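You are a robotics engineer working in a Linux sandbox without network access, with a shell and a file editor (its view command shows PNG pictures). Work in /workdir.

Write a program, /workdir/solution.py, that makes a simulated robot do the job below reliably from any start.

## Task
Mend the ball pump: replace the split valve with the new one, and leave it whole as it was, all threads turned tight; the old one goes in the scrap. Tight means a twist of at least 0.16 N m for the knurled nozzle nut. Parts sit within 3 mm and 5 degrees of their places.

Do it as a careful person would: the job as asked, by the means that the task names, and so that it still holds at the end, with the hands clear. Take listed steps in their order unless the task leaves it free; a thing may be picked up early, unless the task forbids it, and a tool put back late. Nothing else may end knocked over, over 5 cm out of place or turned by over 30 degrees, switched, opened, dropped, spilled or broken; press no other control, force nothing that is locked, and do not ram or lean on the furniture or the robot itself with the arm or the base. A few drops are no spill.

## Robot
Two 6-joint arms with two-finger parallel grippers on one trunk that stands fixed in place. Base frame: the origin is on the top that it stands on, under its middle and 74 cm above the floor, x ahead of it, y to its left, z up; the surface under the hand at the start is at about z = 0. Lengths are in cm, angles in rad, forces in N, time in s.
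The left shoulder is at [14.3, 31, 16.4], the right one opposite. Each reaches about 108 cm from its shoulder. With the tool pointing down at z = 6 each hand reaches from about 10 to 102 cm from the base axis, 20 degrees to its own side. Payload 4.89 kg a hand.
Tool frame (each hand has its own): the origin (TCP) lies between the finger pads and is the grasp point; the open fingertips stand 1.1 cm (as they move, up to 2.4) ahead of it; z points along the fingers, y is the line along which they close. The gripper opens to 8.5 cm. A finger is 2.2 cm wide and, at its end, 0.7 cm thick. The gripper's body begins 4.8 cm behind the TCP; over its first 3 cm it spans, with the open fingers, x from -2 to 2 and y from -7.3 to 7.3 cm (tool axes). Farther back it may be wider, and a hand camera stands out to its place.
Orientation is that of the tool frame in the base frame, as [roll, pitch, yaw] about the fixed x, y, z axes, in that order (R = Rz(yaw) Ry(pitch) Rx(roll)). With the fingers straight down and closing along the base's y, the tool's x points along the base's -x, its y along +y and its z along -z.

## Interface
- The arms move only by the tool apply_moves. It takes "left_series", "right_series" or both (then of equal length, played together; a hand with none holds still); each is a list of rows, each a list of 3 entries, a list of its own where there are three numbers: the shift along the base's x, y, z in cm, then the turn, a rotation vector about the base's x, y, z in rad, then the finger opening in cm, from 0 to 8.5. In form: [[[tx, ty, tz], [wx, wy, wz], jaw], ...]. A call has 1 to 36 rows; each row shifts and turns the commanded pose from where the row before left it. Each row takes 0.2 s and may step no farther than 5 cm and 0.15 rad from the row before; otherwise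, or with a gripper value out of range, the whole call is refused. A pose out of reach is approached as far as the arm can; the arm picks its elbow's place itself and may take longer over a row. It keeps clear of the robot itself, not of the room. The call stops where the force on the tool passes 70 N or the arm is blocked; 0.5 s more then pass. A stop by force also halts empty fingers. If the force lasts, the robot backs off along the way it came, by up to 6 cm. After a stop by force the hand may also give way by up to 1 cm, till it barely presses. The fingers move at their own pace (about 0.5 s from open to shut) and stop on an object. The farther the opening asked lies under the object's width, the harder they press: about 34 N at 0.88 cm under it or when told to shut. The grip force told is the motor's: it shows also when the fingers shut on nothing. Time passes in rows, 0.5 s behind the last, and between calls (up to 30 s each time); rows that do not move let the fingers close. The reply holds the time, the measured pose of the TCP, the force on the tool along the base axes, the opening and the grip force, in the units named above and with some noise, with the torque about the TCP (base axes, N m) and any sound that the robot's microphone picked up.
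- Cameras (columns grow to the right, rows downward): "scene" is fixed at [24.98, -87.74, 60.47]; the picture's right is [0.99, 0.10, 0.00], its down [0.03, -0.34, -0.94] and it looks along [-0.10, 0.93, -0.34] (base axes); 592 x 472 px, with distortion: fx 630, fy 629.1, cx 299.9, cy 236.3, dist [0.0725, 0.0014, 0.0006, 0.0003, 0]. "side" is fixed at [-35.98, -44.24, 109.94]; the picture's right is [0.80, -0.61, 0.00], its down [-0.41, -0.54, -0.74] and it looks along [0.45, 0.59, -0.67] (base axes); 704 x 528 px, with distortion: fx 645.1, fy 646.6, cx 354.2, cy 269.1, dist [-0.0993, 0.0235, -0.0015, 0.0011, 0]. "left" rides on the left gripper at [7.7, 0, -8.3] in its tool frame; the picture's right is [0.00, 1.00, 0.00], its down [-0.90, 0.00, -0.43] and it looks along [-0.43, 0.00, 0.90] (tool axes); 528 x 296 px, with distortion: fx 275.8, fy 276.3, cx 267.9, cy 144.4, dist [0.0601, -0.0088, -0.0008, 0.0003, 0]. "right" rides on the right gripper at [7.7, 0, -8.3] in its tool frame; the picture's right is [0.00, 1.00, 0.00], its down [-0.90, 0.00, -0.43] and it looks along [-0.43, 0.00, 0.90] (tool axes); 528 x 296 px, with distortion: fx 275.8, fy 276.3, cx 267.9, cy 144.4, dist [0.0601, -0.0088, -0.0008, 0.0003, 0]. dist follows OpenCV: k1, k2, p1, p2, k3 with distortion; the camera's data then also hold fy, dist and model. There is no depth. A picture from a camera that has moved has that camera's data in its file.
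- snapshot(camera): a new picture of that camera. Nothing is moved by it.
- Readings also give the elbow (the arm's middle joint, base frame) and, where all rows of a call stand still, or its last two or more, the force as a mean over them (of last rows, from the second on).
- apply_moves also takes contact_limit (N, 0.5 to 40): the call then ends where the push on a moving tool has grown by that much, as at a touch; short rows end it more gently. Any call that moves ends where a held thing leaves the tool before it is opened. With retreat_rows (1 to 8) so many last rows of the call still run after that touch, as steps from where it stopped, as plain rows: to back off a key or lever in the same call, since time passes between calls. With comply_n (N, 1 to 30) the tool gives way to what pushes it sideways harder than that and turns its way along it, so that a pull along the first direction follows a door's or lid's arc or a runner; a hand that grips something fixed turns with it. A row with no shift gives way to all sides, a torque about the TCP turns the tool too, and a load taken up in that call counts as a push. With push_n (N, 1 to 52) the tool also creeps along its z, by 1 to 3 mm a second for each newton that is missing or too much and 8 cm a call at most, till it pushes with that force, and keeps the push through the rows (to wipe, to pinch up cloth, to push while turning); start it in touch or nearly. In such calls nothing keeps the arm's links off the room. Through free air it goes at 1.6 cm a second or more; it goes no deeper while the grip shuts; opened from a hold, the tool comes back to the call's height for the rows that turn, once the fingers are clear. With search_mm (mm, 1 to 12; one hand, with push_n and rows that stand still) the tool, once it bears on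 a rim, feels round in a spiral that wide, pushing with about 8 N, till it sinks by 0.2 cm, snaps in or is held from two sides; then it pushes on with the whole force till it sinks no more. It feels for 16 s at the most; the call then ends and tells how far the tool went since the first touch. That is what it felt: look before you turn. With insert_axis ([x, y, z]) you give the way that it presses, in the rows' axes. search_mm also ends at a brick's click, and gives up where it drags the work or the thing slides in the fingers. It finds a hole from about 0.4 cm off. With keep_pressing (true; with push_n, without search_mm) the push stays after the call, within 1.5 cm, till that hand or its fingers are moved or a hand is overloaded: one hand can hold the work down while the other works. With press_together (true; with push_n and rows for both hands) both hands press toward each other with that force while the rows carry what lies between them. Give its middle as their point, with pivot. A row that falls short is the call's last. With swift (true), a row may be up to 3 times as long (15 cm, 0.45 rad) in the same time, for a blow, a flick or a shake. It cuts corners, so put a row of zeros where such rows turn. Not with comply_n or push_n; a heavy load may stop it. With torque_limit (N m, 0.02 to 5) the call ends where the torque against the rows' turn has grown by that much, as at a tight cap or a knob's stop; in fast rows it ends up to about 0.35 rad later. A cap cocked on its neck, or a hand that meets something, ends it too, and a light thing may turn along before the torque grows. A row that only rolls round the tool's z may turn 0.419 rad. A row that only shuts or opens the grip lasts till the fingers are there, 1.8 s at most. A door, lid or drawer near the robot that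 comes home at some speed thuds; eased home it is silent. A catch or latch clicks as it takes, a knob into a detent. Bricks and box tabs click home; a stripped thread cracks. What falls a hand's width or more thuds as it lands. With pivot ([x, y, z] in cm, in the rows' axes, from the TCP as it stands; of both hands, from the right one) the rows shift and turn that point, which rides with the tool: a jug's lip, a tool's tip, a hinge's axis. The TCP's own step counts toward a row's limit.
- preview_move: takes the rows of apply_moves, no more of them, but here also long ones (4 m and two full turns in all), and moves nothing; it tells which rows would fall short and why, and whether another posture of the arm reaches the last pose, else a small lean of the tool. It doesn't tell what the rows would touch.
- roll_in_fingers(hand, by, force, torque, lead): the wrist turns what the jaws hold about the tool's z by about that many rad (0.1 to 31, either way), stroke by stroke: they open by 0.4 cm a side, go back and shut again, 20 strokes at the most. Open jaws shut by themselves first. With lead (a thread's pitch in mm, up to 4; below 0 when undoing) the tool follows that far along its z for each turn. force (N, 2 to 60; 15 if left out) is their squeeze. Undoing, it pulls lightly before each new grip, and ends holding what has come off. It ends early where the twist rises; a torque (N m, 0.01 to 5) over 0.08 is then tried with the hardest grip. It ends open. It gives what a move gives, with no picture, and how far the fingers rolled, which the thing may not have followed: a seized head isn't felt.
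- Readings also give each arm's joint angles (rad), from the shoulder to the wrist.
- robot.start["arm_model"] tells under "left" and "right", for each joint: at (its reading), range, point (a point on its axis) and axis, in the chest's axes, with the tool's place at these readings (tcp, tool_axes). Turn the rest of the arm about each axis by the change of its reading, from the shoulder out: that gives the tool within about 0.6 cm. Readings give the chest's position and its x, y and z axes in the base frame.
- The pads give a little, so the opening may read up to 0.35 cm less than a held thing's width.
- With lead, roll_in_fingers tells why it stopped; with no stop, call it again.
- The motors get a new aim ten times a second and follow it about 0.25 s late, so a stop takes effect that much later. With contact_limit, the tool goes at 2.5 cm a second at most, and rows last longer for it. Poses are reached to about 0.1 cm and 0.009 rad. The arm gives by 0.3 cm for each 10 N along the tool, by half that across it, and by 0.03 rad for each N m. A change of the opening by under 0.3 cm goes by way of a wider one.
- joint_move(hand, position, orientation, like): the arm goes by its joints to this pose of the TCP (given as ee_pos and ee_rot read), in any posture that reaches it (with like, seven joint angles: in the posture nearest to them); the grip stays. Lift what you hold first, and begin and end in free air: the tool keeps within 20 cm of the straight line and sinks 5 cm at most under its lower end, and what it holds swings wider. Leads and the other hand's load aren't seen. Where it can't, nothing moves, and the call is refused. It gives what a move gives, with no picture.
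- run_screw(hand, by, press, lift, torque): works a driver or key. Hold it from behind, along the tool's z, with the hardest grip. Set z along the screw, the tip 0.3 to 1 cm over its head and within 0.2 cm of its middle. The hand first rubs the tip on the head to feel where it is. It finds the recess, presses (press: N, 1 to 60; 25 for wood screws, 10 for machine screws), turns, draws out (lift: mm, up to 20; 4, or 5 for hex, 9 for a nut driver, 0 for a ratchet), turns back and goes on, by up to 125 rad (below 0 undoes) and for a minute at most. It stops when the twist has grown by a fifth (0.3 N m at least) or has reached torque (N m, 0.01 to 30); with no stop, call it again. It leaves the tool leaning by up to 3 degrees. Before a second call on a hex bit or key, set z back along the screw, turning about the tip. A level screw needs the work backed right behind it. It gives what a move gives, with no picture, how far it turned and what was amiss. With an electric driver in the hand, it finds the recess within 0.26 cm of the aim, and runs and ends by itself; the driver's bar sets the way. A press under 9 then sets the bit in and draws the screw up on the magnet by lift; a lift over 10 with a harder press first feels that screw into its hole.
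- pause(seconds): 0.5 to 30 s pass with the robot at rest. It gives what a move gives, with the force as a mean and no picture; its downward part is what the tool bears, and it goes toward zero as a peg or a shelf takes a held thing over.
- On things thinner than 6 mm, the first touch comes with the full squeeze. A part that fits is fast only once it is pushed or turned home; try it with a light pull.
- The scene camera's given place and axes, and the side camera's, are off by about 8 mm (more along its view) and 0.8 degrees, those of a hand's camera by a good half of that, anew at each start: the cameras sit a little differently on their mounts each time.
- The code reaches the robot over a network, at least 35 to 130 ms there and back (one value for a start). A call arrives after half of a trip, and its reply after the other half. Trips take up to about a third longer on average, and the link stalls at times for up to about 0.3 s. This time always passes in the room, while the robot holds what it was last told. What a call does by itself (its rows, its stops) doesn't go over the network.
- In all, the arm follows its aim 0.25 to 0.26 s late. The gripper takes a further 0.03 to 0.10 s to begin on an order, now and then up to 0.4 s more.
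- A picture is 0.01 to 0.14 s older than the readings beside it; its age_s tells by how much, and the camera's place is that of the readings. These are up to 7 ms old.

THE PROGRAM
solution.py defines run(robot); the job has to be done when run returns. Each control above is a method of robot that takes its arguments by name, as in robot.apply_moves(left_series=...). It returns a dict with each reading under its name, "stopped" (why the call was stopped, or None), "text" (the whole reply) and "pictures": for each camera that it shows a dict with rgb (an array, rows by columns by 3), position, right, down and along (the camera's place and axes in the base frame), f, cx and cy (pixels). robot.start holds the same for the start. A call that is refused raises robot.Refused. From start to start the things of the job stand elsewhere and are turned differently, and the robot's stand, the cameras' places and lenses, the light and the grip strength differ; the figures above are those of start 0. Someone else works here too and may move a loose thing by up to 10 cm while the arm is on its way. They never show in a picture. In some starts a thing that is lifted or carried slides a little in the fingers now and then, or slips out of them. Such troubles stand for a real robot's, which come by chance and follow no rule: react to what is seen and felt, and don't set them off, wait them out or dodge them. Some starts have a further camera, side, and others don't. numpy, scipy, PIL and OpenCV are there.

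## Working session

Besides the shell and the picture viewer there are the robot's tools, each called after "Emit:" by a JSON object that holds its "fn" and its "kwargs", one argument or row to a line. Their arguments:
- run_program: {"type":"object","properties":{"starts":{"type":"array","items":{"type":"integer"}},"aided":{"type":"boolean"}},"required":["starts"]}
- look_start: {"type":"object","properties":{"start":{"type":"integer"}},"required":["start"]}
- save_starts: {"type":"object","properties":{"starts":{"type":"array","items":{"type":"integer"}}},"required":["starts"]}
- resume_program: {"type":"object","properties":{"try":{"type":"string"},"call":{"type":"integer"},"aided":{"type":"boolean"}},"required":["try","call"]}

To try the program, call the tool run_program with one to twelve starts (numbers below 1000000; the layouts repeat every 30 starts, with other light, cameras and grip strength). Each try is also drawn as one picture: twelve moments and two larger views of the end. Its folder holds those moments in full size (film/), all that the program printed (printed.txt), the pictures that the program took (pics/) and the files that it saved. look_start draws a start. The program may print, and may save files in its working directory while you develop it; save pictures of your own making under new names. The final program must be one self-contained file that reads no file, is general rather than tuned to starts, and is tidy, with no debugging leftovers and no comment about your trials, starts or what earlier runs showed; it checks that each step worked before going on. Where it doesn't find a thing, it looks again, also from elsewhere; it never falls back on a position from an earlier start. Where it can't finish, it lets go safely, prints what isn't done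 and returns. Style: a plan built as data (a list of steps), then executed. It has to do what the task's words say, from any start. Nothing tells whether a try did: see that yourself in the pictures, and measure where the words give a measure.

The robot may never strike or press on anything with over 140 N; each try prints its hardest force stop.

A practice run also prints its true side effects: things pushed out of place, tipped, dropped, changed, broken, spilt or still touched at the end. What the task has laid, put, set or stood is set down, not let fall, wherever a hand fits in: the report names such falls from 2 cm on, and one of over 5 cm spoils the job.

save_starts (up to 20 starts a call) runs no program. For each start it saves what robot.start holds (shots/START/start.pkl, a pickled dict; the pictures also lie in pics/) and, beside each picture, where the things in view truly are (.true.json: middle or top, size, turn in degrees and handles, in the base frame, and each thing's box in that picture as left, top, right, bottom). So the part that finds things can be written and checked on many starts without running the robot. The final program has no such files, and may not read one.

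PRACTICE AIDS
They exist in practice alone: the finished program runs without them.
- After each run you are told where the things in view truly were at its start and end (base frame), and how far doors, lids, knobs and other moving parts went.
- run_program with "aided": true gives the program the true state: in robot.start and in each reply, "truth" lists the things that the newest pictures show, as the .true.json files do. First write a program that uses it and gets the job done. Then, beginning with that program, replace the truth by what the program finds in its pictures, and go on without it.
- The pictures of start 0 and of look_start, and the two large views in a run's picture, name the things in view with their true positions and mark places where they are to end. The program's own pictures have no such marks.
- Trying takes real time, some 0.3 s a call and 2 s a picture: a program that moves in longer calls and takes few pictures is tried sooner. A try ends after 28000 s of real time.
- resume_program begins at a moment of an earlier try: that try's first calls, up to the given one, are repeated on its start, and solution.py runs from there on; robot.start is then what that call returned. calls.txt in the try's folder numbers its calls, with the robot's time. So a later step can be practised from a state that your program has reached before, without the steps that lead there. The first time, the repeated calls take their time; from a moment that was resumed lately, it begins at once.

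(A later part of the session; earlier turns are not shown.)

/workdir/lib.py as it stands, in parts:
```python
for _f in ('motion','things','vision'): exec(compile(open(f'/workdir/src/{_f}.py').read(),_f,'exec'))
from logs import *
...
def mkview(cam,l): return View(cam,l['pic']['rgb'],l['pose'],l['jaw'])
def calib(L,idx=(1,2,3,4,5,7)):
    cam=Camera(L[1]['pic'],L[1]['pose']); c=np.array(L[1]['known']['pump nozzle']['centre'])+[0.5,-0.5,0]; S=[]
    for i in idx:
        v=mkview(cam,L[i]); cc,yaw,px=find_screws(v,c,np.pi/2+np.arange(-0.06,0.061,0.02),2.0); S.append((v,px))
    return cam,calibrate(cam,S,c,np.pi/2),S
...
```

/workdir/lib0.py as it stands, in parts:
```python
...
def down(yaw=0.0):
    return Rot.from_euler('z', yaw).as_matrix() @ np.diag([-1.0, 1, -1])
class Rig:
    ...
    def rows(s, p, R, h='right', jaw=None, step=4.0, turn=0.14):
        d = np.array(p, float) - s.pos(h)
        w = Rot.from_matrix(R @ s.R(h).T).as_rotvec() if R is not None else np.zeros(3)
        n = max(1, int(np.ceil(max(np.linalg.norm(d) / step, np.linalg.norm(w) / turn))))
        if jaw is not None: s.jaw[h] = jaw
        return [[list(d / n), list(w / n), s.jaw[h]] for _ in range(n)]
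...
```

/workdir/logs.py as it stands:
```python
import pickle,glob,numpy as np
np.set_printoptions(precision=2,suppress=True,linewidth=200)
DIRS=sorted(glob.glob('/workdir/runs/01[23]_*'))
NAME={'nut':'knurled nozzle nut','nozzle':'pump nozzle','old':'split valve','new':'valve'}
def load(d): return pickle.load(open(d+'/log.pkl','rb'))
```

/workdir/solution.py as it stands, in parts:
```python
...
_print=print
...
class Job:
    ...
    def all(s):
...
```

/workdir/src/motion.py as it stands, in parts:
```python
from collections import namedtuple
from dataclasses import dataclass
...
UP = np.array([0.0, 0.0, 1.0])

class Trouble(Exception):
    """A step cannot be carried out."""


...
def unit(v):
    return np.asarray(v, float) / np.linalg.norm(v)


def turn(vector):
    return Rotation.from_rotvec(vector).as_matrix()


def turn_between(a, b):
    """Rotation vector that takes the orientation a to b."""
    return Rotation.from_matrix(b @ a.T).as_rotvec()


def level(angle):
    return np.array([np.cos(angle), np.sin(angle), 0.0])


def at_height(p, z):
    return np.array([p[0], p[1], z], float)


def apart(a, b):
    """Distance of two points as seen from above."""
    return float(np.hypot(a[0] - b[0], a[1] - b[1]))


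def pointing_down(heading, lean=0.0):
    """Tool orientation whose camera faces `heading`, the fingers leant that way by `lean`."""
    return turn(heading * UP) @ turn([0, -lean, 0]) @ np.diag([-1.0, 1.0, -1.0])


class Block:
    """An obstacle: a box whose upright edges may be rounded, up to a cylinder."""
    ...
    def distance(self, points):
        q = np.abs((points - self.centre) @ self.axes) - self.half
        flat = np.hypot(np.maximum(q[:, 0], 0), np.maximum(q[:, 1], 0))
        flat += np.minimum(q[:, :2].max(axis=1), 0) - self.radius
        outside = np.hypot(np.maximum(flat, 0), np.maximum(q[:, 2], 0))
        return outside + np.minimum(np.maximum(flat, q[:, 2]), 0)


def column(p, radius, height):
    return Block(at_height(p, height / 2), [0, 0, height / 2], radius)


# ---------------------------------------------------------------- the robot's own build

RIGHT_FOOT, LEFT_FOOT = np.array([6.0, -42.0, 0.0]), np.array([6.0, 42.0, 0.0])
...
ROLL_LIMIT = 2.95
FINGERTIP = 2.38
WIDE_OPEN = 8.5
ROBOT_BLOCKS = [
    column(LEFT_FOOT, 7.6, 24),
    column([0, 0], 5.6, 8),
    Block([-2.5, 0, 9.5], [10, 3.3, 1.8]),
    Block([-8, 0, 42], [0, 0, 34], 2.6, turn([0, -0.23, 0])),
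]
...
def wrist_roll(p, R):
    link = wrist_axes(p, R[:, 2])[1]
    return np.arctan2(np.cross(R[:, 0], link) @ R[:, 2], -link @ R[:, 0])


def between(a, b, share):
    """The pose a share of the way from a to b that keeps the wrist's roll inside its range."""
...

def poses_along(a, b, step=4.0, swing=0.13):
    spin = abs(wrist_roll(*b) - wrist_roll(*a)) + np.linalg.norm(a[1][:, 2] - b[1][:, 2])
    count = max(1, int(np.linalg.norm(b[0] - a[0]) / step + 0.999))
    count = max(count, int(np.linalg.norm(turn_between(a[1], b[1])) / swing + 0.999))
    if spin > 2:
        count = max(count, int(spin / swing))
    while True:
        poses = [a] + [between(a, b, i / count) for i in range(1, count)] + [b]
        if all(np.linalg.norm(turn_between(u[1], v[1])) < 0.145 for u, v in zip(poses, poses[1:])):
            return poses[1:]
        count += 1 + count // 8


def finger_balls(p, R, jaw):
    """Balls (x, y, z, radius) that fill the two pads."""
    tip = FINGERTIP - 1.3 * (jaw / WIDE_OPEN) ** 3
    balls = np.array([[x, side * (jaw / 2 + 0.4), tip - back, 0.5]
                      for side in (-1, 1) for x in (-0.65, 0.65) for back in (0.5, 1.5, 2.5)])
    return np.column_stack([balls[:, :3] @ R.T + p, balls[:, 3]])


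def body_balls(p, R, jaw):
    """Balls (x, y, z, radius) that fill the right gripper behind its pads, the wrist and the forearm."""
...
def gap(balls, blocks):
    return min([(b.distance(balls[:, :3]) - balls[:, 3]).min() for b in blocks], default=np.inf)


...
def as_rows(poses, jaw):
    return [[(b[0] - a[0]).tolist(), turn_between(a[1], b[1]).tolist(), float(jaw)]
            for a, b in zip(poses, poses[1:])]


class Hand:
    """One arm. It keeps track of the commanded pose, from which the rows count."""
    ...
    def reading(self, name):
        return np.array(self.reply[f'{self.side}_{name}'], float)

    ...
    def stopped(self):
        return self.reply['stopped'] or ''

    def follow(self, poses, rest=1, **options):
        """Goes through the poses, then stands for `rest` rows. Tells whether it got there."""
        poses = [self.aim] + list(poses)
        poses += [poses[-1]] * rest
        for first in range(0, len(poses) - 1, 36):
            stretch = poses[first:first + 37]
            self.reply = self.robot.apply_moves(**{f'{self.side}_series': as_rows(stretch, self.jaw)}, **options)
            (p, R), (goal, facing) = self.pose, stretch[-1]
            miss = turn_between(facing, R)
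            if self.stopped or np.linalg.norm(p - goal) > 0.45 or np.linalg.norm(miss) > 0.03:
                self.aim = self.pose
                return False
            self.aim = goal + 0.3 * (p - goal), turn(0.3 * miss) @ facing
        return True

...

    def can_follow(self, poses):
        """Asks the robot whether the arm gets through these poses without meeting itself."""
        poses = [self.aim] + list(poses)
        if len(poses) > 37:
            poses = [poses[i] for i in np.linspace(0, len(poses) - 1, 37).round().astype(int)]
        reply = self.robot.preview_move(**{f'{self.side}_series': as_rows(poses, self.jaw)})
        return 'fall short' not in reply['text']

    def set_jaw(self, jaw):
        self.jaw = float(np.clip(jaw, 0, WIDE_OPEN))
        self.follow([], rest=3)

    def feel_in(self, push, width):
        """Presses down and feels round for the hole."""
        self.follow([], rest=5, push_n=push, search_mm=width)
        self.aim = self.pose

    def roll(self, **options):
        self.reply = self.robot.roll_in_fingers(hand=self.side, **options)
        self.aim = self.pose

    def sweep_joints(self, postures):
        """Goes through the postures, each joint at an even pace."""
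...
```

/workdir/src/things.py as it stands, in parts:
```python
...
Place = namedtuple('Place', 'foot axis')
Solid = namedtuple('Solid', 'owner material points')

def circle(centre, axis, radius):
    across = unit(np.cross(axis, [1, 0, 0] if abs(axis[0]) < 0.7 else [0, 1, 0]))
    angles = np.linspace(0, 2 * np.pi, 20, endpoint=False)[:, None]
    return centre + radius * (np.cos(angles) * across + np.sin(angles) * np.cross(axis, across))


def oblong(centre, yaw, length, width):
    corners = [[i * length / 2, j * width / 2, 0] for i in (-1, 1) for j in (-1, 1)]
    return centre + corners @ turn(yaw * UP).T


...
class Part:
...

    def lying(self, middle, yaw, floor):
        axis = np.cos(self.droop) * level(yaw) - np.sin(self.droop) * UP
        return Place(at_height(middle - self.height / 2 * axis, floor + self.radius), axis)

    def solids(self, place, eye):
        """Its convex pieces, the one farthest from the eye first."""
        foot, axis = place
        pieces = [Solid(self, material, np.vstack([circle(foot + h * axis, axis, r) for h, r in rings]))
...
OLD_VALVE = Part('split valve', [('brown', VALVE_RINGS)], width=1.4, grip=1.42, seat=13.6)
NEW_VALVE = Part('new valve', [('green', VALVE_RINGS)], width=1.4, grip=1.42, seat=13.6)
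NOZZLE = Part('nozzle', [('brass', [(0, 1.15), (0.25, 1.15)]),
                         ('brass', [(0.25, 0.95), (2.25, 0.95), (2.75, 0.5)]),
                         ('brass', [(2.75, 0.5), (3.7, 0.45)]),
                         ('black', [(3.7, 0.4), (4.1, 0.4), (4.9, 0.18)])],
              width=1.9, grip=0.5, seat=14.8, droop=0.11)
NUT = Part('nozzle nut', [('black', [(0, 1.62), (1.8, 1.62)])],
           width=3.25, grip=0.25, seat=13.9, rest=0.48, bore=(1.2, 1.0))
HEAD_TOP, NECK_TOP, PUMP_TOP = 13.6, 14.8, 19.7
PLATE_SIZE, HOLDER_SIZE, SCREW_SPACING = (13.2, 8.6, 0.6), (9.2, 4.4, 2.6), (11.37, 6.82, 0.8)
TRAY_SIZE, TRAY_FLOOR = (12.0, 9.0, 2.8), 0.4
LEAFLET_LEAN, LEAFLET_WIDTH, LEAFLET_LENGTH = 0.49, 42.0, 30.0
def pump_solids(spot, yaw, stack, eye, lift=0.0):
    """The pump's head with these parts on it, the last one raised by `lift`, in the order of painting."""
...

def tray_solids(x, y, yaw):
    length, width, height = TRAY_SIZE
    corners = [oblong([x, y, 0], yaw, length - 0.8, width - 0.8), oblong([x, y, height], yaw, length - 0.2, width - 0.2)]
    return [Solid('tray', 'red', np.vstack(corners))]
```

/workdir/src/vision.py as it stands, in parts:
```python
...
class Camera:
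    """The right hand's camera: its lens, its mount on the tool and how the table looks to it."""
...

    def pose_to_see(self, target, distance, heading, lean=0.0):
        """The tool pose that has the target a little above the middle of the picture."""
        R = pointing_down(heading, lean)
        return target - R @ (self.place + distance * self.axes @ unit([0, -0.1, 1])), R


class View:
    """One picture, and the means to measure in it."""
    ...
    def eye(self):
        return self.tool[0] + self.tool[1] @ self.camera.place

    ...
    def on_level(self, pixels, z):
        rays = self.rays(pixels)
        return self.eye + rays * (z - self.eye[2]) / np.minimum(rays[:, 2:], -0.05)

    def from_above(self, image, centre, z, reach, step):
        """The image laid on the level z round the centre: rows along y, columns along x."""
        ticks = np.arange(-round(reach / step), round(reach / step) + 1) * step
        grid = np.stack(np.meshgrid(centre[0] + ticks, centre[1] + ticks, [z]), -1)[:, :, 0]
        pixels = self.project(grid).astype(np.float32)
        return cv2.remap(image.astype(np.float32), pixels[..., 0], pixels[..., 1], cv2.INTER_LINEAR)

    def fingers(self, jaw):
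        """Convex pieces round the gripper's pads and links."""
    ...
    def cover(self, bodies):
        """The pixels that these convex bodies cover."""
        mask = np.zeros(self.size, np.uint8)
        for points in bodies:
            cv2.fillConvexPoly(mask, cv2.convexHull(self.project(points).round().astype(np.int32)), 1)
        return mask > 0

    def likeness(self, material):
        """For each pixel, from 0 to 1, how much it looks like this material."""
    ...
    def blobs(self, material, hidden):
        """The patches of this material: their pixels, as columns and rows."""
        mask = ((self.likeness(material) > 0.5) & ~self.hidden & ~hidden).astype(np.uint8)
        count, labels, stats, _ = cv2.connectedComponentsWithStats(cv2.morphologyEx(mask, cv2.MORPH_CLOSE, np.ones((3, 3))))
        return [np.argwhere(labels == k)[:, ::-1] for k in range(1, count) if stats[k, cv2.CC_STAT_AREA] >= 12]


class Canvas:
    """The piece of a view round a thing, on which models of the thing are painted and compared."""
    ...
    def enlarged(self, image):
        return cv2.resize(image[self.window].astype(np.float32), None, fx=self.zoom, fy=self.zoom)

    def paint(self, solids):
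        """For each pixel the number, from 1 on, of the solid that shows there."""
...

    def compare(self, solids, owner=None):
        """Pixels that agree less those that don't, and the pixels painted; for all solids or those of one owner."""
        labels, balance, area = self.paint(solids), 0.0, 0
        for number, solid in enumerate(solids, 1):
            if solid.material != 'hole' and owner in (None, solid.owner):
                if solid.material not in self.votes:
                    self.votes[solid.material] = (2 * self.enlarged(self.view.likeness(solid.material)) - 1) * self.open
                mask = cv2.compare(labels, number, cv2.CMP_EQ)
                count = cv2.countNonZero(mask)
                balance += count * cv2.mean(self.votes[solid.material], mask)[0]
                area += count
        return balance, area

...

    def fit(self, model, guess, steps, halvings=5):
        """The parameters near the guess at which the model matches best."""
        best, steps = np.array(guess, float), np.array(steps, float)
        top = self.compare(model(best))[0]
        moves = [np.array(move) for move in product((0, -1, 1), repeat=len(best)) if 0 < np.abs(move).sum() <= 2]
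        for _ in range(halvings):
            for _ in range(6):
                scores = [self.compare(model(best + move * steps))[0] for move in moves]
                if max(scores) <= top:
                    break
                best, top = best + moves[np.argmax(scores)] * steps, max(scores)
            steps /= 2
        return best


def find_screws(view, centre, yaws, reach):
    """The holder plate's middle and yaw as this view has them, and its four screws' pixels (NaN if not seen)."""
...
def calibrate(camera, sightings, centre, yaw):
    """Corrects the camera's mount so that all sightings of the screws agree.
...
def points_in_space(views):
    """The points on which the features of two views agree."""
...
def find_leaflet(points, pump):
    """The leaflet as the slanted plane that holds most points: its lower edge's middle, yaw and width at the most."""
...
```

View /workdir/v/a.png

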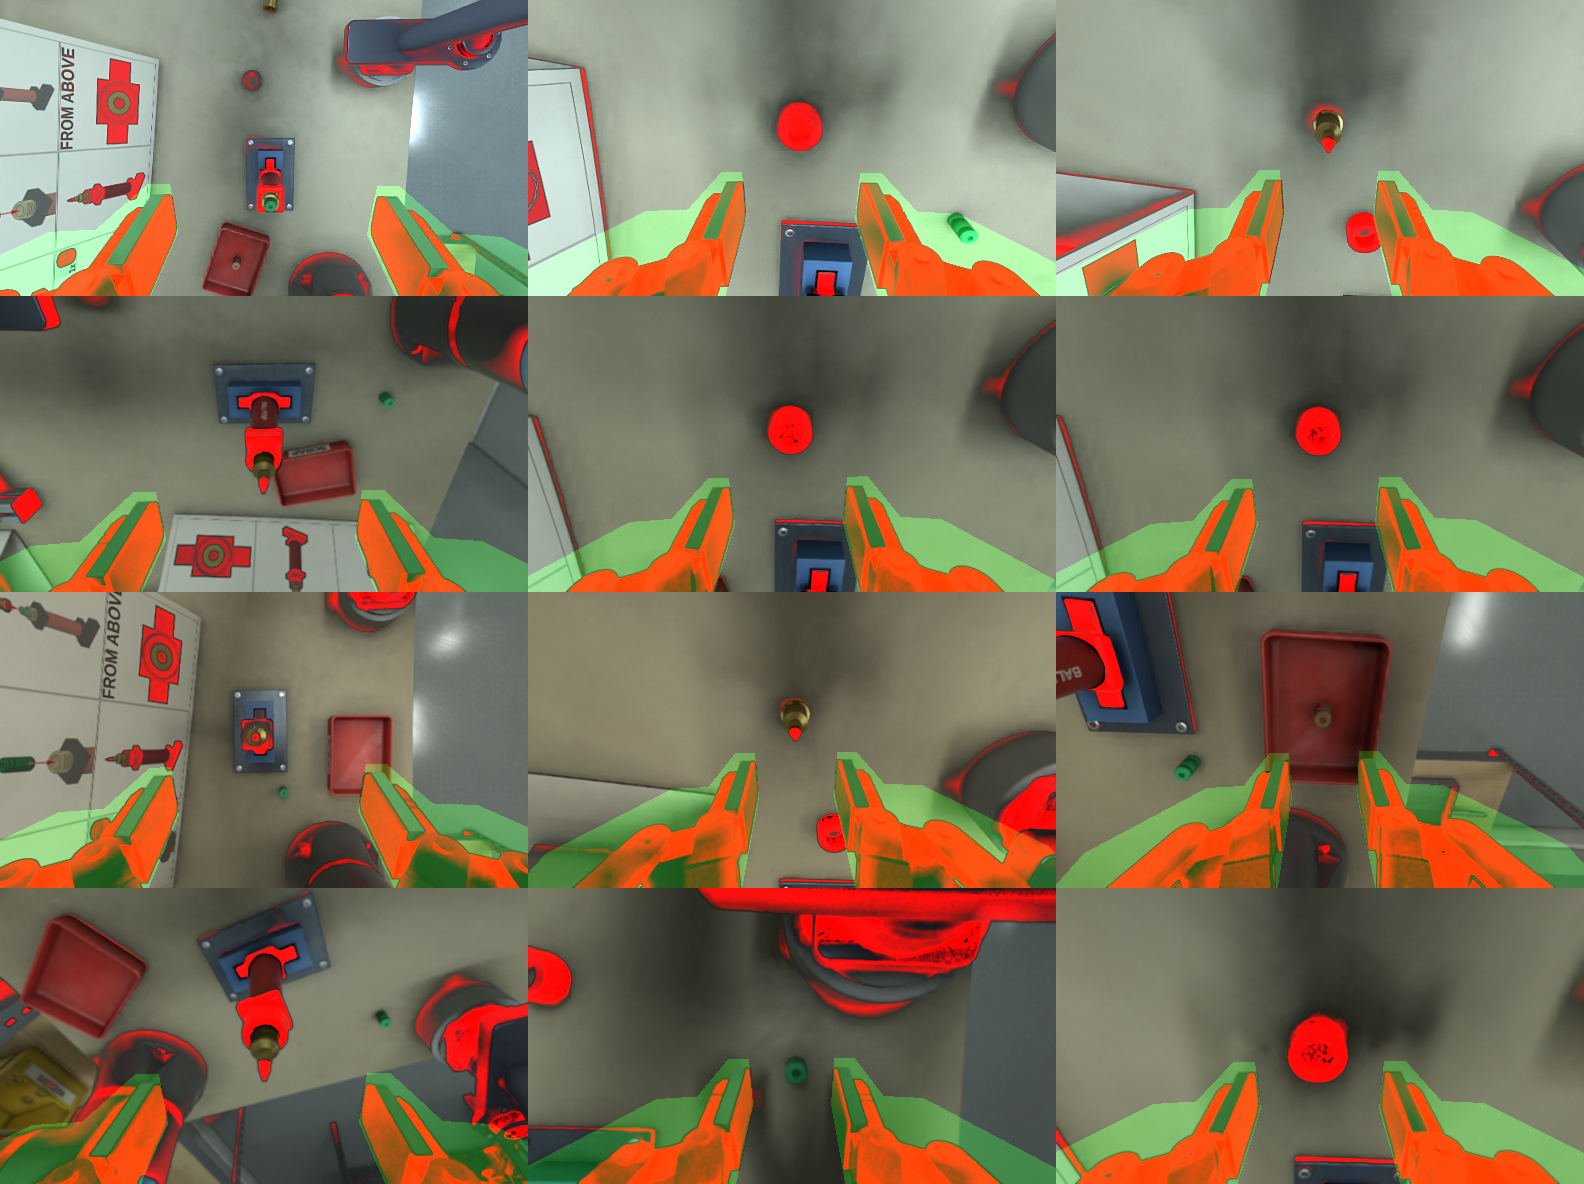

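```bash
cd /workdir; python3 - <<'E'
s=open('src/motion.py').read()
s=s.replace('''class Trouble(Exception):
    """A step cannot be carried out."""
''','''class Setback(Exception):
    """An attempt at a step has not worked."""
''')
s=s.replace('''        return outside + np.minimum(np.maximum(flat, q[:, 2]), 0)

''','''        return outside + np.minimum(np.maximum(flat, q[:, 2]), 0)

    def outline(self):
        """Points that span it."""
        corners = np.array(list(product((-1, 1), repeat=3))) * self.half
        rim = self.radius * np.array([level(k * np.pi / 6) for k in range(12)])
        return self.centre + (corners[:, None] + rim).reshape(-1, 3) @ self.axes.T

''')
a=s.index('def poses_along'); b=s.index('def finger_balls')
s=s[:a]+'''def poses_along(a, b, step=4.0, eased=False):
    """The rows' poses from a to b; eased, they start and end slowly."""
    spin = max(np.linalg.norm(turn_between(a[1], b[1])), abs(wrist_roll(*b) - wrist_roll(*a)))
    count = int(np.ceil(max(np.linalg.norm(b[0] - a[0]) / step, spin / 0.14, 0.1) * (1.5 if eased else 1)))
    while True:
        shares = np.arange(1, count) / count
        if eased:
            shares = shares ** 2 * (3 - 2 * shares)
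        poses = [a] + [between(a, b, share) for share in shares] + [b]
        if all(np.linalg.norm(turn_between(u[1], v[1])) < 0.145 for u, v in zip(poses, poses[1:])):
            return poses[1:]
        count += 1 + count // 8


'''+s[b:]
a=s.index('    def follow('); b=s.index('    def can_follow')
s=s[:a]+'''    def miss(self, goal):
        p, R = self.pose
        return max(np.linalg.norm(p - goal[0]), 15 * np.linalg.norm(turn_between(goal[1], R)))

    def play(self, poses, **options):
        self.reply = self.robot.apply_moves(**{f'{self.side}_series': as_rows(poses, self.jaw)}, **options)

    def follow(self, poses, rest=1, **options):
        """Goes through the poses, then stands for `rest` rows. Tells whether it got there."""
        poses = [self.aim] + list(poses)
        poses += [poses[-1]] * rest
        for first in range(0, len(poses) - 1, 36):
            stretch = poses[first:first + 37]
            goal = stretch[-1]
            self.play(stretch, **options)
            if not self.stopped and not options and self.miss(goal) > 0.22:
                self.play([goal] * 3)
            if self.stopped or self.miss(goal) > 0.5:
                self.aim = self.pose
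                return False
            p, R = self.pose
            self.aim = goal[0] + 0.3 * (p - goal[0]), turn(0.3 * turn_between(goal[1], R)) @ goal[1]
        return True

    def move(self, p, R=None, step=3.0, **options):
        """A straight move. With a contact limit it goes at an even pace, else eased."""
        goal = np.array(p, float), self.aim[1] if R is None else R
        return self.follow(poses_along(self.aim, goal, step, eased=not options), **options)

'''+s[b:]
open('src/motion.py','w').write(s)

s=open('src/things.py').read()
a=s.index('def tray_solids')
s=s[:a]+'''def tray_solids(x, y, yaw):
    corners = [oblong([x, y, z], yaw, TRAY_SIZE[0] - 0.2, TRAY_SIZE[1] - 0.2) for z in (0, TRAY_SIZE[2])]
    return [Solid('tray', 'red', np.vstack(corners))]


class Bench:
    """Where the things on the table were last seen."""

    def __init__(self):
        self.plate = None     # middle and yaw of the plate that holds the pump
        self.pump = None      # the pump's axis at its top, where it has some play
        self.stack = []       # the parts on the pump, from the bottom up
        self.lift = 0.0       # how far the uppermost is over its seat
        self.loose = {}       # the places of parts that are neither on the pump nor in the hand
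        self.tray = None      # middle and yaw
        self.leaflet = None   # middle of the lower edge, yaw and width

    def places(self):
        lifts = [0.0] * (len(self.stack) - 1) + [self.lift]
        mounted = {part: Place(at_height(self.pump, part.seat + lift), UP) for part, lift in zip(self.stack, lifts)}
        return {**self.loose, **mounted}

    def seated(self, part):
        return part in self.stack and (part is not self.stack[-1] or self.lift < part.rest + 0.35)

    def floor(self, p):
        """The height of what a thing at p stands on."""
        for thing, size, height in ((self.tray, TRAY_SIZE, TRAY_FLOOR), (self.plate, HOLDER_SIZE, HOLDER_SIZE[2]),
                                    (self.plate, PLATE_SIZE, PLATE_SIZE[2])):
            if thing and np.all(np.abs((p - thing[0]) @ turn(thing[1] * UP))[:2] < np.array(size[:2]) / 2):
                return height
        return 0.0

    def tall_things(self):
        blocks = list(ROBOT_BLOCKS)
        if self.plate:
            blocks += [column(self.pump, 2.2, HEAD_TOP), column(self.pump, 1.2, NECK_TOP)]
        if self.leaflet:
            edge, yaw, width = self.leaflet
            axes = turn(yaw * UP) @ turn([0, LEAFLET_LEAN, 0])
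            half = np.array([4.0, width / 2, LEAFLET_LENGTH / 2])
            blocks.append(Block(edge + axes @ (half * [1, 0, 1]), half, 0, axes))
        return blocks

    def screens(self):
        """Convex bodies behind which the table cannot be seen."""
        blocks = self.tall_things() + [column(self.pump, part.radius, part.seat + part.height + 0.6) for part in self.stack]
        return [block.outline() for block in blocks]

    def obstacles(self, but=None):
        blocks = self.tall_things()
        if self.plate:
            blocks += [Block(at_height(self.plate[0], size[2] / 2), np.array(size) / 2, 0, turn(self.plate[1] * UP))
                       for size in (PLATE_SIZE, HOLDER_SIZE)]
        if self.tray:
            middle, axes = at_height(self.tray[0], TRAY_SIZE[2] / 2), turn(self.tray[1] * UP)
            for k, side in product((0, 1), (-1, 1)):
                half = np.array(TRAY_SIZE) / 2
                centre = middle + side * (half[k] - 0.2) * axes[:, k]
                half[k] = 0.25
                blocks.append(Block(centre, half, 0, axes))
        for part, place in self.places().items():
            if part is not but:
                middle = part.middle(place)
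                reach = part.radius if posture(place) != 'lying' else max(part.radius, part.height / 2)
                blocks.append(column(middle, reach, middle[2] + (part.height / 2 if posture(place) != 'lying' else part.radius)))
        return blocks
'''
s=s.replace('''def circle(centre''','''def posture(place):
    return 'upright' if place.axis[2] > 0.7 else 'inverted' if place.axis[2] < -0.7 else 'lying'


def yaw_of(vector):
    return float(np.arctan2(vector[1], vector[0]))


def circle(centre''')
s=s.replace('''    def lying(self, middle, yaw, floor):
        axis = np.cos(self.droop) * level(yaw) - np.sin(self.droop) * UP
        return Place(at_height(middle - self.height / 2 * axis, floor + self.radius), axis)
''','''    def lying(self, middle, yaw, floor):
        axis = np.cos(self.droop) * level(yaw) - np.sin(self.droop) * UP
        return Place(at_height(at_height(middle, 0) - self.height / 2 * axis, floor + self.radius), axis)

    def reversed(self, place):
        return Place(place.foot + self.height * place.axis, -place.axis)
''')
open('src/things.py','w').write(s)

s=open('src/vision.py').read()
a=s.index('    def compare(self'); b=s.index('    def fit(self')
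s=s[:a]+'''    def balance(self, solids, owner=None):
        """The pixels that agree with the model less those that don't; of all solids, or of one owner's."""
        labels, total = self.paint(solids), 0.0
        for number, solid in enumerate(solids, 1):
            if solid.material != 'hole' and owner in (None, solid.owner):
                if solid.material not in self.votes:
                    self.votes[solid.material] = (2 * self.enlarged(self.view.likeness(solid.material)) - 1) * self.open
                mask = cv2.compare(labels, number, cv2.CMP_EQ)
                total += cv2.countNonZero(mask) * cv2.mean(self.votes[solid.material], mask)[0]
        return total / self.zoom ** 2

    def agreement(self, solids, owner=None):
        """From -1 to 1: how well the picture bears the model out."""
        painted = np.isin(self.paint(solids), [k for k, solid in enumerate(solids, 1) if owner in (None, solid.owner)])
        seen = max(self.open[painted].sum(), 0.6 * painted.sum(), 20 * self.zoom ** 2)
        return self.balance(solids, owner) * self.zoom ** 2 / seen

'''+s[b:]
s=s.replace("self.compare(model(best))[0]","self.balance(model(best))").replace("self.compare(model(best + move * steps))[0]","self.balance(model(best + move * steps))")
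s+='''

def find_plate(view, bench):
    """The middle and yaw of the plate under the pump: a blue patch with four screws round it."""
    for pixels in sorted(view.blobs('blue', view.cover(bench.screens())), key=len, reverse=True)[:8]:
        guess = view.on_level(pixels.mean(axis=0), HOLDER_SIZE[2])[0]
        middle, yaw, screws = find_screws(view, guess, np.arange(0, np.pi, 0.035), 4.5)
        if np.isfinite(screws).all() and view.from_above(view.likeness('table'), middle, 1, 2.5, 0.5).mean() < 0.5:
            return middle, yaw
    return None


def find_tray(view, bench, held=()):
    """The middle and yaw of the scrap tray."""
    hidden = view.cover(bench.screens() + list(held))
    for pixels in sorted(view.blobs('red', hidden), key=len, reverse=True)[:3]:
        (x, y), sides, angle = cv2.minAreaRect(view.on_level(pixels, 2.0)[:, :2].astype(np.float32))
        if 6 < min(sides) and 9 < max(sides) < 18:
            guess = [x, y, np.radians(angle) + (np.pi / 2 if sides[0] < sides[1] else 0)]
            canvas = Canvas(view, tray_solids(*guess), 3, hidden)
            x, y, yaw = canvas.fit(lambda q: tray_solids(*q), guess, [0.8, 0.8, 0.15], 4)
            if canvas.agreement(tray_solids(x, y, yaw)) > 0.7:
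                return np.array([x, y, 0]), yaw
    return None


def refit(canvas, part, place, halvings=5):
    """The place near this one, in the same posture, at which the part best matches the picture."""
    lying = posture(place) == 'lying'

    def moved(x):
        swing, middle = turn(x[2] * UP) if lying else np.eye(3), part.middle(place)
        return Place(middle + at_height(x, 0) + swing @ (place.foot - middle), swing @ place.axis)

    steps = [0.3, 0.3, 0.2] if lying else [0.3, 0.3]
    return moved(canvas.fit(lambda x: part.solids(moved(x), canvas.view.eye), np.zeros(len(steps)), steps, halvings))


def check_place(view, bench, part, place):
    """The part's exact place if it is still about there."""
    canvas = Canvas(view, part.solids(place, view.eye), 1.5, view.cover(bench.screens()))
    place = refit(canvas, part, place)
    return place if canvas.agreement(part.solids(place, view.eye)) > 0.45 else None


def sight_part(view, bench, part, near=None):
    """Where the picture may show the loose part: each place with its certainty, the best first."""
    hidden, sightings = view.cover(bench.screens()), []
    for pixels in view.blobs(part.material, hidden):
        spot = view.on_level(pixels.mean(axis=0), 1.1)[0]
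        depth = (spot - view.eye) @ view.tool[1] @ view.camera.axes[:, 2]
        size = len(pixels) * (depth / view.camera.focal[0]) ** 2 / (2 * part.radius * part.height)
        if not 0.25 < size < 3 or not on_table(spot) or (near is not None and apart(spot, near) > 12):
            continue
        floor = bench.floor(spot)
        spot = view.on_level(pixels.mean(axis=0), floor + 1.1)[0]
        yaws = np.arange(0, 2 * np.pi if part.droop else np.pi, np.pi / 4)
        places = [Place(at_height(spot, floor), UP)] + [part.lying(spot, yaw, floor) for yaw in yaws]
        canvas = Canvas(view, part.solids(places[0], view.eye), 3, hidden)

        def merit(place):
            return canvas.balance(part.solids(place, view.eye))

        lying = max((refit(canvas, part, place, 1) for place in places[1:]), key=merit)
        place = max(refit(canvas, part, places[0]), refit(canvas, part, lying), key=merit)
        sightings.append((min(canvas.agreement(part.solids(place, view.eye)), merit(place) / len(pixels)), place))
    return sorted(sightings, key=lambda sighting: -sighting[0])


def sight_pump(view, bench, stack, held=()):
    """For this stack of parts: the pump's axis, the uppermost part's lift and the certainty."""
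    def model(x):
        return pump_solids(x, bench.plate[1], stack, view.eye, x[2] if len(x) > 2 else 0)

    hidden = cv2.dilate(view.cover(held).astype(np.uint8), np.ones((5, 5))) > 0
    guess = list(bench.pump[:2]) + ([0.2] if stack and not held else [])
    canvas = Canvas(view, model(guess), 1.6, hidden)
    x = canvas.fit(model, guess, [0.2, 0.2, 0.4][:len(guess)])
    certainty = canvas.agreement(model(x), stack[-1] if stack else 'neck')
    if not stack and not held:
        certainty = min(certainty, canvas.agreement(model(x), 'bore'))
    return at_height(x, 0), x[2] if len(x) > 2 else 0.0, certainty
'''
open('src/vision.py','w').write(s)
s=open('src/things.py').read()
s=s.replace('''def yaw_of(''','''def on_table(p):
    return -8 < p[0] < 62 and -35 < p[1] < 62


def yaw_of(''')
open('src/things.py','w').write(s)
E
cat > src/job.py <<'E'


# ---------------------------------------------------------------- grasps

Option = namedtuple('Option', 'cost pose jaw also', defaults=[()])
HEADINGS = np.pi / 2 + np.arange(-12, 12) * np.pi / 12
PAD_HALF_WIDTH, PAD_CLEARANCE = 1.1, 0.17
RIGHTING_LEAN = -0.87
SQUEEZE = 1.0


def grasp(part, place, heading, lean):
    """The tool pose that holds the part across its axis, the pads clear of what it rests on."""
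    R = pointing_down(heading, lean)
    dip = PAD_HALF_WIDTH * abs(np.sin(lean))
    if posture(place) == 'lying':
        along = 1.0 if lean <= RIGHTING_LEAN + 0.15 else min(part.height / 2, 1.55)
        tip = at_height(place.foot + along * place.axis, place.foot[2] - part.radius + PAD_CLEARANCE + dip)
    else:
        tip = part.middle(place) + (part.grip - part.height / 2) * UP
        tip = tip + R[:, 0] * max(0, PAD_CLEARANCE + dip - part.grip) / (R[2, 0] if dip else 1)
    return tip - FINGERTIP * R[:, 2], R


def grasp_options(part, place):
    """Ways to take hold of the part. Those from which it can be stood upright cost least."""
    if posture(place) == 'lying':
        ends = [place] if part in (NOZZLE, NUT) else [place, part.reversed(place)]
        ways = [(0, end, yaw_of(end.axis), RIGHTING_LEAN + more) for end in ends for more in (0, 0.08)]
        ways += [(4 + abs(lean), place, yaw_of(place.axis) + back, lean)
                 for back in (0, np.pi) for lean in (0, 0.3, -0.3, -0.6)]
    else:
        ways = [(3 * abs(lean), place, heading, lean) for heading in HEADINGS for lean in (0, 0.2, -0.2, 0.4, -0.4, -0.7)]
        if posture(place) == 'inverted':
            ways = [(0, place, heading, RIGHTING_LEAN) for heading in HEADINGS] + [(4 + way[0],) + way[1:] for way in ways]
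    return [(Option(cost + tight, grasp(part, end, heading, lean), 2 * part.radius + margin), end, heading, lean)
            for cost, end, heading, lean in ways for margin, tight in ((1.8, 0), (0.8, 1.2))]


# ---------------------------------------------------------------- the work

class Work:
    """The right hand with its camera, and what it can do at the bench."""

    def __init__(self, robot):
        self.robot, self.bench = robot, Bench()
        self.hand, self.left = Hand(robot, 'right'), Hand(robot, 'left')
        self.camera = None
        self.overviews = []
        self.held = None          # the part in the fingers
        self.hold = None          # its place in the tool's frame
        self.parked = self.surveyed = self.scrapped = self.tight = self.finished = False

    # ---- moving

    def held_place(self, pose):
        p, R = pose
        return Place(p + R @ self.hold.foot, R @ self.hold.axis)

    def room(self, pose, jaw, blocks):
        """How clear the gripper and arm are of these obstacles and of the table."""
        body = body_balls(*pose, jaw)
        return min(gap(body, blocks), (body[:, 2] - body[:, 3]).min() + 1, 3 * gap(finger_balls(*pose, jaw), blocks))

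    def route(self, goal, but=None):
        """The corners of the way to the goal: up, across at the lowest clear height, and down."""
        start, blocks = self.hand.aim, self.bench.obstacles(but)

        def clearance(height):
            poses = poses_along((at_height(start[0], height), start[1]), (at_height(goal[0], height), goal[1]), 2)
            least = min(self.room(pose, self.hand.jaw, blocks) for pose in poses)
            if self.held:
                places = [self.held_place(pose) for pose in poses]
                balls = np.array([[*(foot + h * axis), self.held.radius]
                                  for foot, axis in places for h in (self.held.radius / 2, self.held.height - 0.5)])
                least = min(least, gap(balls, blocks) - 0.3, (balls[:, 2] - balls[:, 3]).min())
            return least

        lowest = max(start[0][2], goal[0][2])
        heights = [lowest] + [z for z in (8, 11, 15, 20, 25, 29, 34, 40) if z > lowest]
        height = next((z for z in heights if clearance(z) > 1.2), heights[-1])
        return [start, (at_height(start[0], height), start[1]), (at_height(goal[0], height), goal[1]), goal]

    def go(self, goal):
        corners = self.route(goal)
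        legs = [(a, b) for a, b in zip(corners, corners[1:]) if np.abs(b[0] - a[0]).sum() + np.abs(b[1] - a[1]).sum() > 0.01]
        poses = [pose for a, b in legs for pose in poses_along(a, b, 3.0 if self.held else 4.5, eased=True)]
        self.confirm(self.hand.follow(poses))

    def move(self, p, R=None, **options):
        self.confirm(self.hand.move(p, R, **options))

    def touch_down(self, z, limit=3):
        """Sinks gently to the height z at the most. Tells whether something stopped it."""
        self.hand.move(at_height(self.hand.aim[0], z), step=0.15, contact_limit=limit)
        self.confirm()
        return bool(self.hand.stopped)

    def confirm(self, arrived=True):
        """Makes sure that the held part is still there and that the hand got where it was sent."""
        if self.held and ('left the tool' in self.hand.stopped or self.hand.reading('width') < self.held.width - 0.45):
            part, self.held = self.held, None
            raise Setback(f'the {part.name} has slipped out of the fingers')
        if not arrived:
            raise Setback(f'the hand did not get where it was sent ({self.hand.stopped or "out of reach"})')

    def choose(self, options, but=None, lines_of_sight=None):
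        """The index of the option with the best mix of low cost and clearance that the arm can reach."""
        blocks, ranked = self.bench.obstacles(but), []
        for index in np.argsort([option.cost for option in options], kind='stable'):
            cost, (p, R), jaw, also = options[index]
            if sum(merit < cost - 2.5 for merit, _ in ranked) >= 12:
                break
            poses = [(q + z * UP, S) for q, S in [(p, R), *also] for z in (0, 3, 6, 9)]
            if max(abs(wrist_roll(*pose)) for pose in poses) > ROLL_LIMIT - 0.1:
                continue
            room = min(self.room(pose, jaw, blocks) for pose in poses)
            if lines_of_sight:
                room = min(room, gap(lines_of_sight[index], blocks))
            if room > 0.25:
                ranked.append((cost - min(room, 2.5) + 0.12 * abs(wrist_roll(p, R)), index))
        for _, index in sorted(ranked)[:15]:
            p, R = options[index].pose
            corners = self.route((p + 5 * UP, R)) + [(p, R), *options[index].also]
            if self.hand.can_follow([pose for a, b in zip(corners, corners[1:]) for pose in poses_along(a, b)]):
                return index
        raise Setback('there is no room for the hand')

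    # ---- looking

    def look(self):
        picture = self.robot.snapshot(camera='right')['pictures']['right']
        self.camera = self.camera or Camera(picture, self.hand.pose)
        return View(self.camera, picture['rgb'], self.hand.pose, float(self.hand.reading('width')))

    def look_at(self, target, distance, slant, heading=None, but=None):
        """A picture of the target from about this distance, slant from the vertical and heading."""
        if not self.held:
            self.hand.jaw = 6.0
        options, lines = [], []
        for facing, more, steeper in product(HEADINGS[::2], (0, 7, 16), (0, 0.25)):
            p, R = self.camera.pose_to_see(target, distance + more, facing, slant - steeper)
            cost = 0.25 * more + 8 * steeper
            if heading is not None:
                cost += 3 * abs((facing - heading + np.pi) % (2 * np.pi) - np.pi)
            sight = unit(p + R @ self.camera.place - target)
            options.append(Option(cost, (p, R), self.hand.jaw))
            lines.append(np.array([[*(target + k * sight), -0.5] for k in range(4, int(distance), 2)]))
        self.go(options[self.choose(options, but, lines if distance < 30 else None)].pose)
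        return self.look()

    def inspect(self):
        """Sees what is on the pump and how high it sits."""
        bench = self.bench
        valve = [part for part in bench.stack if part in (OLD_VALVE, NEW_VALVE)]
        stacks = [valve + [NOZZLE, NUT], [OLD_VALVE], [NEW_VALVE], valve + [NOZZLE], []]
        for heading in (np.pi / 2, np.pi, 0):
            known, bench.stack = bench.stack, valve + [NOZZLE, NUT]
            try:
                view = self.look_at(at_height(bench.pump, 16), 19, 0.7, heading)
            finally:
                bench.stack = known
            for stack in stacks:
                pump, lift, certainty = sight_pump(view, bench, stack)
                if certainty > 0.5 and -0.5 < lift < 2.6 and apart(pump, bench.plate[0]) < 1.5:
                    bench.pump, bench.stack, bench.lift = pump, stack, lift
                    bench.loose = {part: place for part, place in bench.loose.items() if part not in stack}
                    return
        raise Setback('the top of the pump does not look as it should')

    def sweep(self):
        """Pictures of the whole table, one after another, from several sides."""
        middle = self.bench.plate[0]
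        for x, y, heading in ((0, -10, 0), (0, 4, np.pi), (0, -8, np.pi / 2), (-8, 8, np.pi), (8, 14, 0),
                              (0, 12, -np.pi / 2), (4, -28, 0), (22, -22, np.pi / 2), (14, 0, 0), (-14, -8, np.pi / 2)):
            try:
                yield self.look_at(middle + [x, y, 0], 40, 0.35, heading)
            except Setback:
                continue

    def look_closely(self, part, spot):
        """The part's place and posture if it lies within a hand's width of the spot."""
        for _ in range(2):
            view = self.look_at(at_height(spot, 1.2), 21, 0.37, but=part)
            sightings = sight_part(view, self.bench, part, spot)
            if not sightings or sightings[0][0] < 0.3:
                return None
            certainty, place = sightings[0]
            if apart(part.middle(place), spot) < 2.5:
                return place if certainty > 0.5 else None
            spot = part.middle(place)
        return None

    def find(self, part):
        """Looks for a loose part where it was last seen, then all over the table."""
        last = self.bench.loose.pop(part, None)

        def leads():
            if last:
                yield part.middle(last)
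            for view in self.sweep():
                yield from [part.middle(place) for certainty, place in sight_part(view, self.bench, part)[:2]
                            if certainty > 0.25]

        for spot in leads():
            place = self.look_closely(part, spot)
            if place:
                self.bench.loose[part] = place
                return place
        raise Setback(f'the {part.name} is nowhere to be seen')

    def find_tray(self):
        def views():
            if self.bench.tray:
                yield self.look_at(self.bench.tray[0], 33, 0.2)
            yield from self.sweep()

        for view in views():
            tray = find_tray(view, self.bench, self.held_outline(view))
            if tray:
                self.bench.tray = tray
                return
        raise Setback('the scrap tray is nowhere to be seen')

    def held_outline(self, view):
        if not self.held:
            return []
        return [np.vstack([solid.points for solid in self.held.solids(self.held_place(view.tool), view.eye)])]

    def check_hold(self):
        """Takes a picture and sees how far the held part has slid along the fingers."""
        view = self.look()
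        place, along = self.held_place(view.tool), view.tool[1][:, 2]

        def model(x):
            return self.held.solids(Place(place.foot + x[0] * along, place.axis), view.eye)

        canvas = Canvas(view, model([0]), 1.3)
        slide = canvas.fit(model, [0], [0.4])
        if canvas.agreement(model(slide)) > 0.25 and abs(slide[0]) < 1.8:
            self.hold = Place(self.hold.foot + slide[0] * UP, self.hold.axis)
        return view

    # ---- handling

    def close_on(self, part, place):
        self.hand.set_jaw(part.width - SQUEEZE)
        width = self.hand.reading('width')
        if not part.width - 0.35 < width < 2 * part.radius + 0.3:
            raise Setback(f'the fingers have not closed on the {part.name}')
        p, R = self.hand.pose
        self.held, self.hold = part, Place((place.foot - p) @ R * [1, 0, 1], unit(place.axis @ R * [1, 0, 1]))

    def let_go(self):
        """Opens the fingers a little and lifts them clear."""
        width = 2 * self.held.radius if self.held else self.hand.reading('width')
        self.held = None
        self.hand.set_jaw(width + 1.0)
        self.hand.move(self.hand.aim[0] + 6 * UP, step=1.5)

    def grip_on_pump(self, part):
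        """Takes hold of the uppermost part on the pump, where it is."""
        bench = self.bench
        place = bench.places()[part]
        options = [Option(0, grasp(part, place, heading, 0), 2 * part.radius + 1.8) for heading in HEADINGS]
        _, (p, R), self.hand.jaw, _ = options[self.choose(options, part)]
        self.go((p + 4.5 * UP, R))
        pump, _, certainty = sight_pump(self.look(), bench, bench.stack)
        if certainty < 0.4:
            raise Setback(f'the {part.name} is not seen on the pump')
        bench.pump = pump
        lift = bench.lift if bench.lift > 0.25 else 0
        place = Place(at_height(pump, part.seat + lift), UP)
        p = grasp(part, place, yaw_of(-R[:, 0]), 0)[0]
        self.move(p + 2.2 * UP, R)
        self.move(p, R, step=0.4, contact_limit=8)
        self.close_on(part, place)

    def unscrew(self):
        """Turns the held nut off its thread, and sees that the pump stays down when the nut rises."""
        for _ in range(6):
            self.hand.set_jaw(NUT.width + 1.2)
            self.hand.roll(by=-12, lead=-PITCH, force=30)
            if 'come off' not in self.hand.stopped:
                continue
            self.hand.jaw = NUT.width - SQUEEZE
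            self.hold = Place(np.array([0, 0, self.hand.pose[0][2] - NUT.seat - NUT.rest - 0.15]), -UP)
            self.move(self.hand.aim[0] + 1.6 * UP, step=0.5)
            if nozzle_lift(self.look(), self.bench) < 1.0:
                return
            self.touch_down(self.hand.aim[0][2] - 1.8)
        self.held = None
        raise Setback('the nut does not come off')

    def take_off(self, part):
        self.grip_on_pump(part)
        if part is NUT:
            self.unscrew()
        self.bench.stack.remove(part)
        self.bench.lift = 0.0
        self.move(self.hand.aim[0] + (self.pump_top() + 1.5 - self.held_place(self.hand.aim).foot[2]) * UP, step=1)

    def pump_top(self):
        return max([NECK_TOP] + [part.seat + part.height for part in self.bench.stack])

    def pick_up(self, part):
        """Takes a loose part, after a last look from close by."""
        for _ in range(4):
            ways = grasp_options(part, self.find(part))
            option, place, heading, lean = ways[self.choose([way[0] for way in ways], part)]
            self.hand.jaw = option.jaw
            self.go((option.pose[0] + 8 * UP, option.pose[1]))
            for height in (3.2, 1.6):
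                place = check_place(self.look(), self.bench, part, place)
                if not place:
                    break
                self.bench.loose[part] = place
                if posture(place) == 'lying':
                    heading += np.arcsin(np.cross(level(heading), place.axis)[2] * np.sign(level(heading) @ place.axis))
                p, R = grasp(part, place, heading, lean)
                self.move(p + height * UP, R)
            else:
                self.hand.move(p, R, step=0.4, contact_limit=8)
                if self.hand.pose[0][2] < p[2] + 0.7:
                    self.close_on(part, place)
                    del self.bench.loose[part]
                    self.move(self.hand.aim[0] + 3.5 * UP, step=1.5)
                    return
            self.move(at_height(self.hand.aim[0], option.pose[0][2] + 8))
        raise Setback(f'the {part.name} is not where the fingers would close')

    def upright_lean(self):
        """The lean of the tool at which the held part is upright."""
        return float(np.arctan2(-self.hold.axis[0], -self.hold.axis[2]))

    def placing(self, foot, heading, lean):
        R = pointing_down(heading, lean)
        return foot - R @ self.hold.foot, R

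    def free_spots(self):
        """Spots of bare table not far from the pump, the roomiest first."""
        bench, step, reach = self.bench, 0.5, 30
        bare = sum(view.from_above(view.likeness('table') * ~view.hidden, bench.plate[0], 0, reach, step) > 0.5
                   for view in self.overviews) >= 2
        bare = cv2.morphologyEx(bare.astype(np.uint8), cv2.MORPH_CLOSE, np.ones((3, 3)))
        margin = cv2.distanceTransform(bare, cv2.DIST_L2, 3)[::4, ::4] * step
        ticks = np.arange(-reach, reach + 1, 4 * step)
        spots = np.array([bench.plate[0] + [x, y, 0] for y in ticks for x in ticks])
        low = np.min([block.distance(spots + UP) for block in bench.obstacles()], axis=0)
        high = np.min([block.distance(spots + 9 * UP) for block in bench.tall_things()], axis=0)
        merit = np.minimum(np.minimum(low, margin.ravel()), 7) + np.minimum(high, 11) - 0.25 * np.linalg.norm(spots - bench.plate[0], axis=1)
        return spots[[k for k in np.argsort(-merit) if min(low[k], margin.ravel()[k]) > 3]]

    def lower(self, p, R):
        """Sets the held part down, and lets go once it is felt to stand."""
        self.move(p + 1.6 * UP, R)
        if not self.touch_down(p[2] - 1.2):
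            raise Setback(f'the {self.held.name} meets nothing to stand on')
        self.bench.loose[self.held] = self.held_place(self.hand.pose)
        self.let_go()

    def set_down(self):
        """Stands the held part on the table; if the grasp doesn't allow that, lays it ready to be stood up."""
        part, taken = self.held, []
        for _ in range(4):
            lean = self.upright_lean()
            spots = [spot for spot in self.free_spots() if all(apart(spot, other) > 5 for other in taken)][:24:4]
            options = []
            for (rank, spot), heading in product(enumerate(spots), HEADINGS):
                if abs(lean) < 0.95:
                    options.append(Option(0.2 * rank, self.placing(spot, heading, lean), 2 * part.radius + 1.8))
                else:
                    place = part.lying(spot, heading if lean > 0 else heading + np.pi, 0)
                    pose = self.placing(place.foot, heading, lean - np.sign(lean) * (np.pi / 2 + part.droop))
                    then = grasp(part, place, yaw_of(place.axis), RIGHTING_LEAN)
                    options.append(Option(0.2 * rank, pose, 2 * part.radius + 1.8, [then]))
            index = self.choose(options)
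            (p, R), spot = options[index].pose, spots[index // len(HEADINGS)]
            self.go((p + 6 * UP, R))
            before = self.hold.foot
            view = self.check_hold()
            if is_bare(view, spot, self.held_outline(view)):
                self.lower(p - R @ (self.hold.foot - before), R)
                return
            taken.append(spot)
        raise Setback('there is no free spot on the table')

    def fetch(self, part, lean_limit=0.25):
        """Gets the part into the hand, held from above along its axis."""
        if part in self.bench.stack:
            self.take_off(part)
            return
        for _ in range(6):
            self.pick_up(part)
            if abs(self.upright_lean()) < lean_limit:
                return
            self.set_down()
        raise Setback(f'the {part.name} cannot be stood upright')

    # ---- the steps

    def park(self):
        """Swings the left arm round behind its base, out of the right one's way."""
        hand, left = self.hand, self.left
        hand.move(at_height(hand.aim[0], 42))
        self.move([38, -2, 42], pointing_down(1.9, -0.1))

        def posture_(pan, lift, elbow):
            return [pan, lift, 0, elbow, lift + elbow, np.pi / 2, joints[6]]

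        joints = left.reading('joint angles')
        if joints[0] < -1.2:
            left.follow([(at_height(left.aim[0], z), left.aim[1]) for z in np.linspace(left.aim[0][2], 47, 5)[1:]])
            joints = left.reading('joint angles')
            way = [posture_(-1.9, joints[1], joints[3]), posture_(-2.88, 0, 1.25)]
        else:
            pan = max(joints[0], -0.4)
            way = [posture_(pan, joints[1], joints[3]), posture_(pan, -0.3, 0.85),
                   posture_(2.6, -0.3, 0.85), posture_(2.6, 0.15, 0.9)]
        left.sweep_joints(way)
        self.parked = abs(left.reading('joint angles')[0] - way[-1][0]) < 0.25

    def survey(self):
        """Finds the pump, calibrates the camera on its plate, and finds the other things."""
        bench = self.bench = Bench()
        self.hand.jaw = WIDE_OPEN
        for x, y in ((20, 18), (22, -6), (38, 12), (26, 34)):
            self.go((np.array([x, y, 40.0]), pointing_down(0, -0.4)))
            view = self.look()
            bench.plate = find_plate(view, bench)
            if bench.plate:
                break
        else:
            raise Setback('the pump is nowhere to be seen')
        bench.pump, bench.stack = bench.plate[0], [OLD_VALVE, NOZZLE, NUT]
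        sightings = []

        def take_in(view):
            middle, yaw = bench.plate
            sightings.append((view, find_screws(view, middle, yaw + np.arange(-3, 4) * 0.02, 2.0)[2]))

        take_in(view)
        for distance, slant, heading in ((42, 0.3, 0), (43, 0.45, np.pi / 2), (42, 0.3, np.pi), (42, 0.15, 4.2)):
            self.go(self.camera.pose_to_see(bench.pump, distance, heading, slant))
            take_in(self.look())
        bench.plate = calibrate(self.camera, sightings, *bench.plate)[:2]
        bench.pump, self.overviews = bench.plate[0], [view for view, _ in sightings]
        bench.leaflet = find_leaflet(points_in_space(self.overviews), bench.pump)
        for slant, heading in ((0.5, np.pi), (0.6, np.pi / 2), (0.5, 0)):
            take_in(self.look_at(bench.pump, 30, slant, heading))
        *plate, miss = calibrate(self.camera, sightings, *bench.plate)
        bench.plate, bench.pump = tuple(plate), plate[0]
        if miss > 0.5 or sum(np.isfinite(screws[:, 0]).sum() for _, screws in sightings) < 16:
            raise Setback('the pictures of the plate do not agree')
        self.inspect()
        bench.tray = next(filter(None, (find_tray(view, bench) for view in self.overviews)), None)
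        if not bench.tray:
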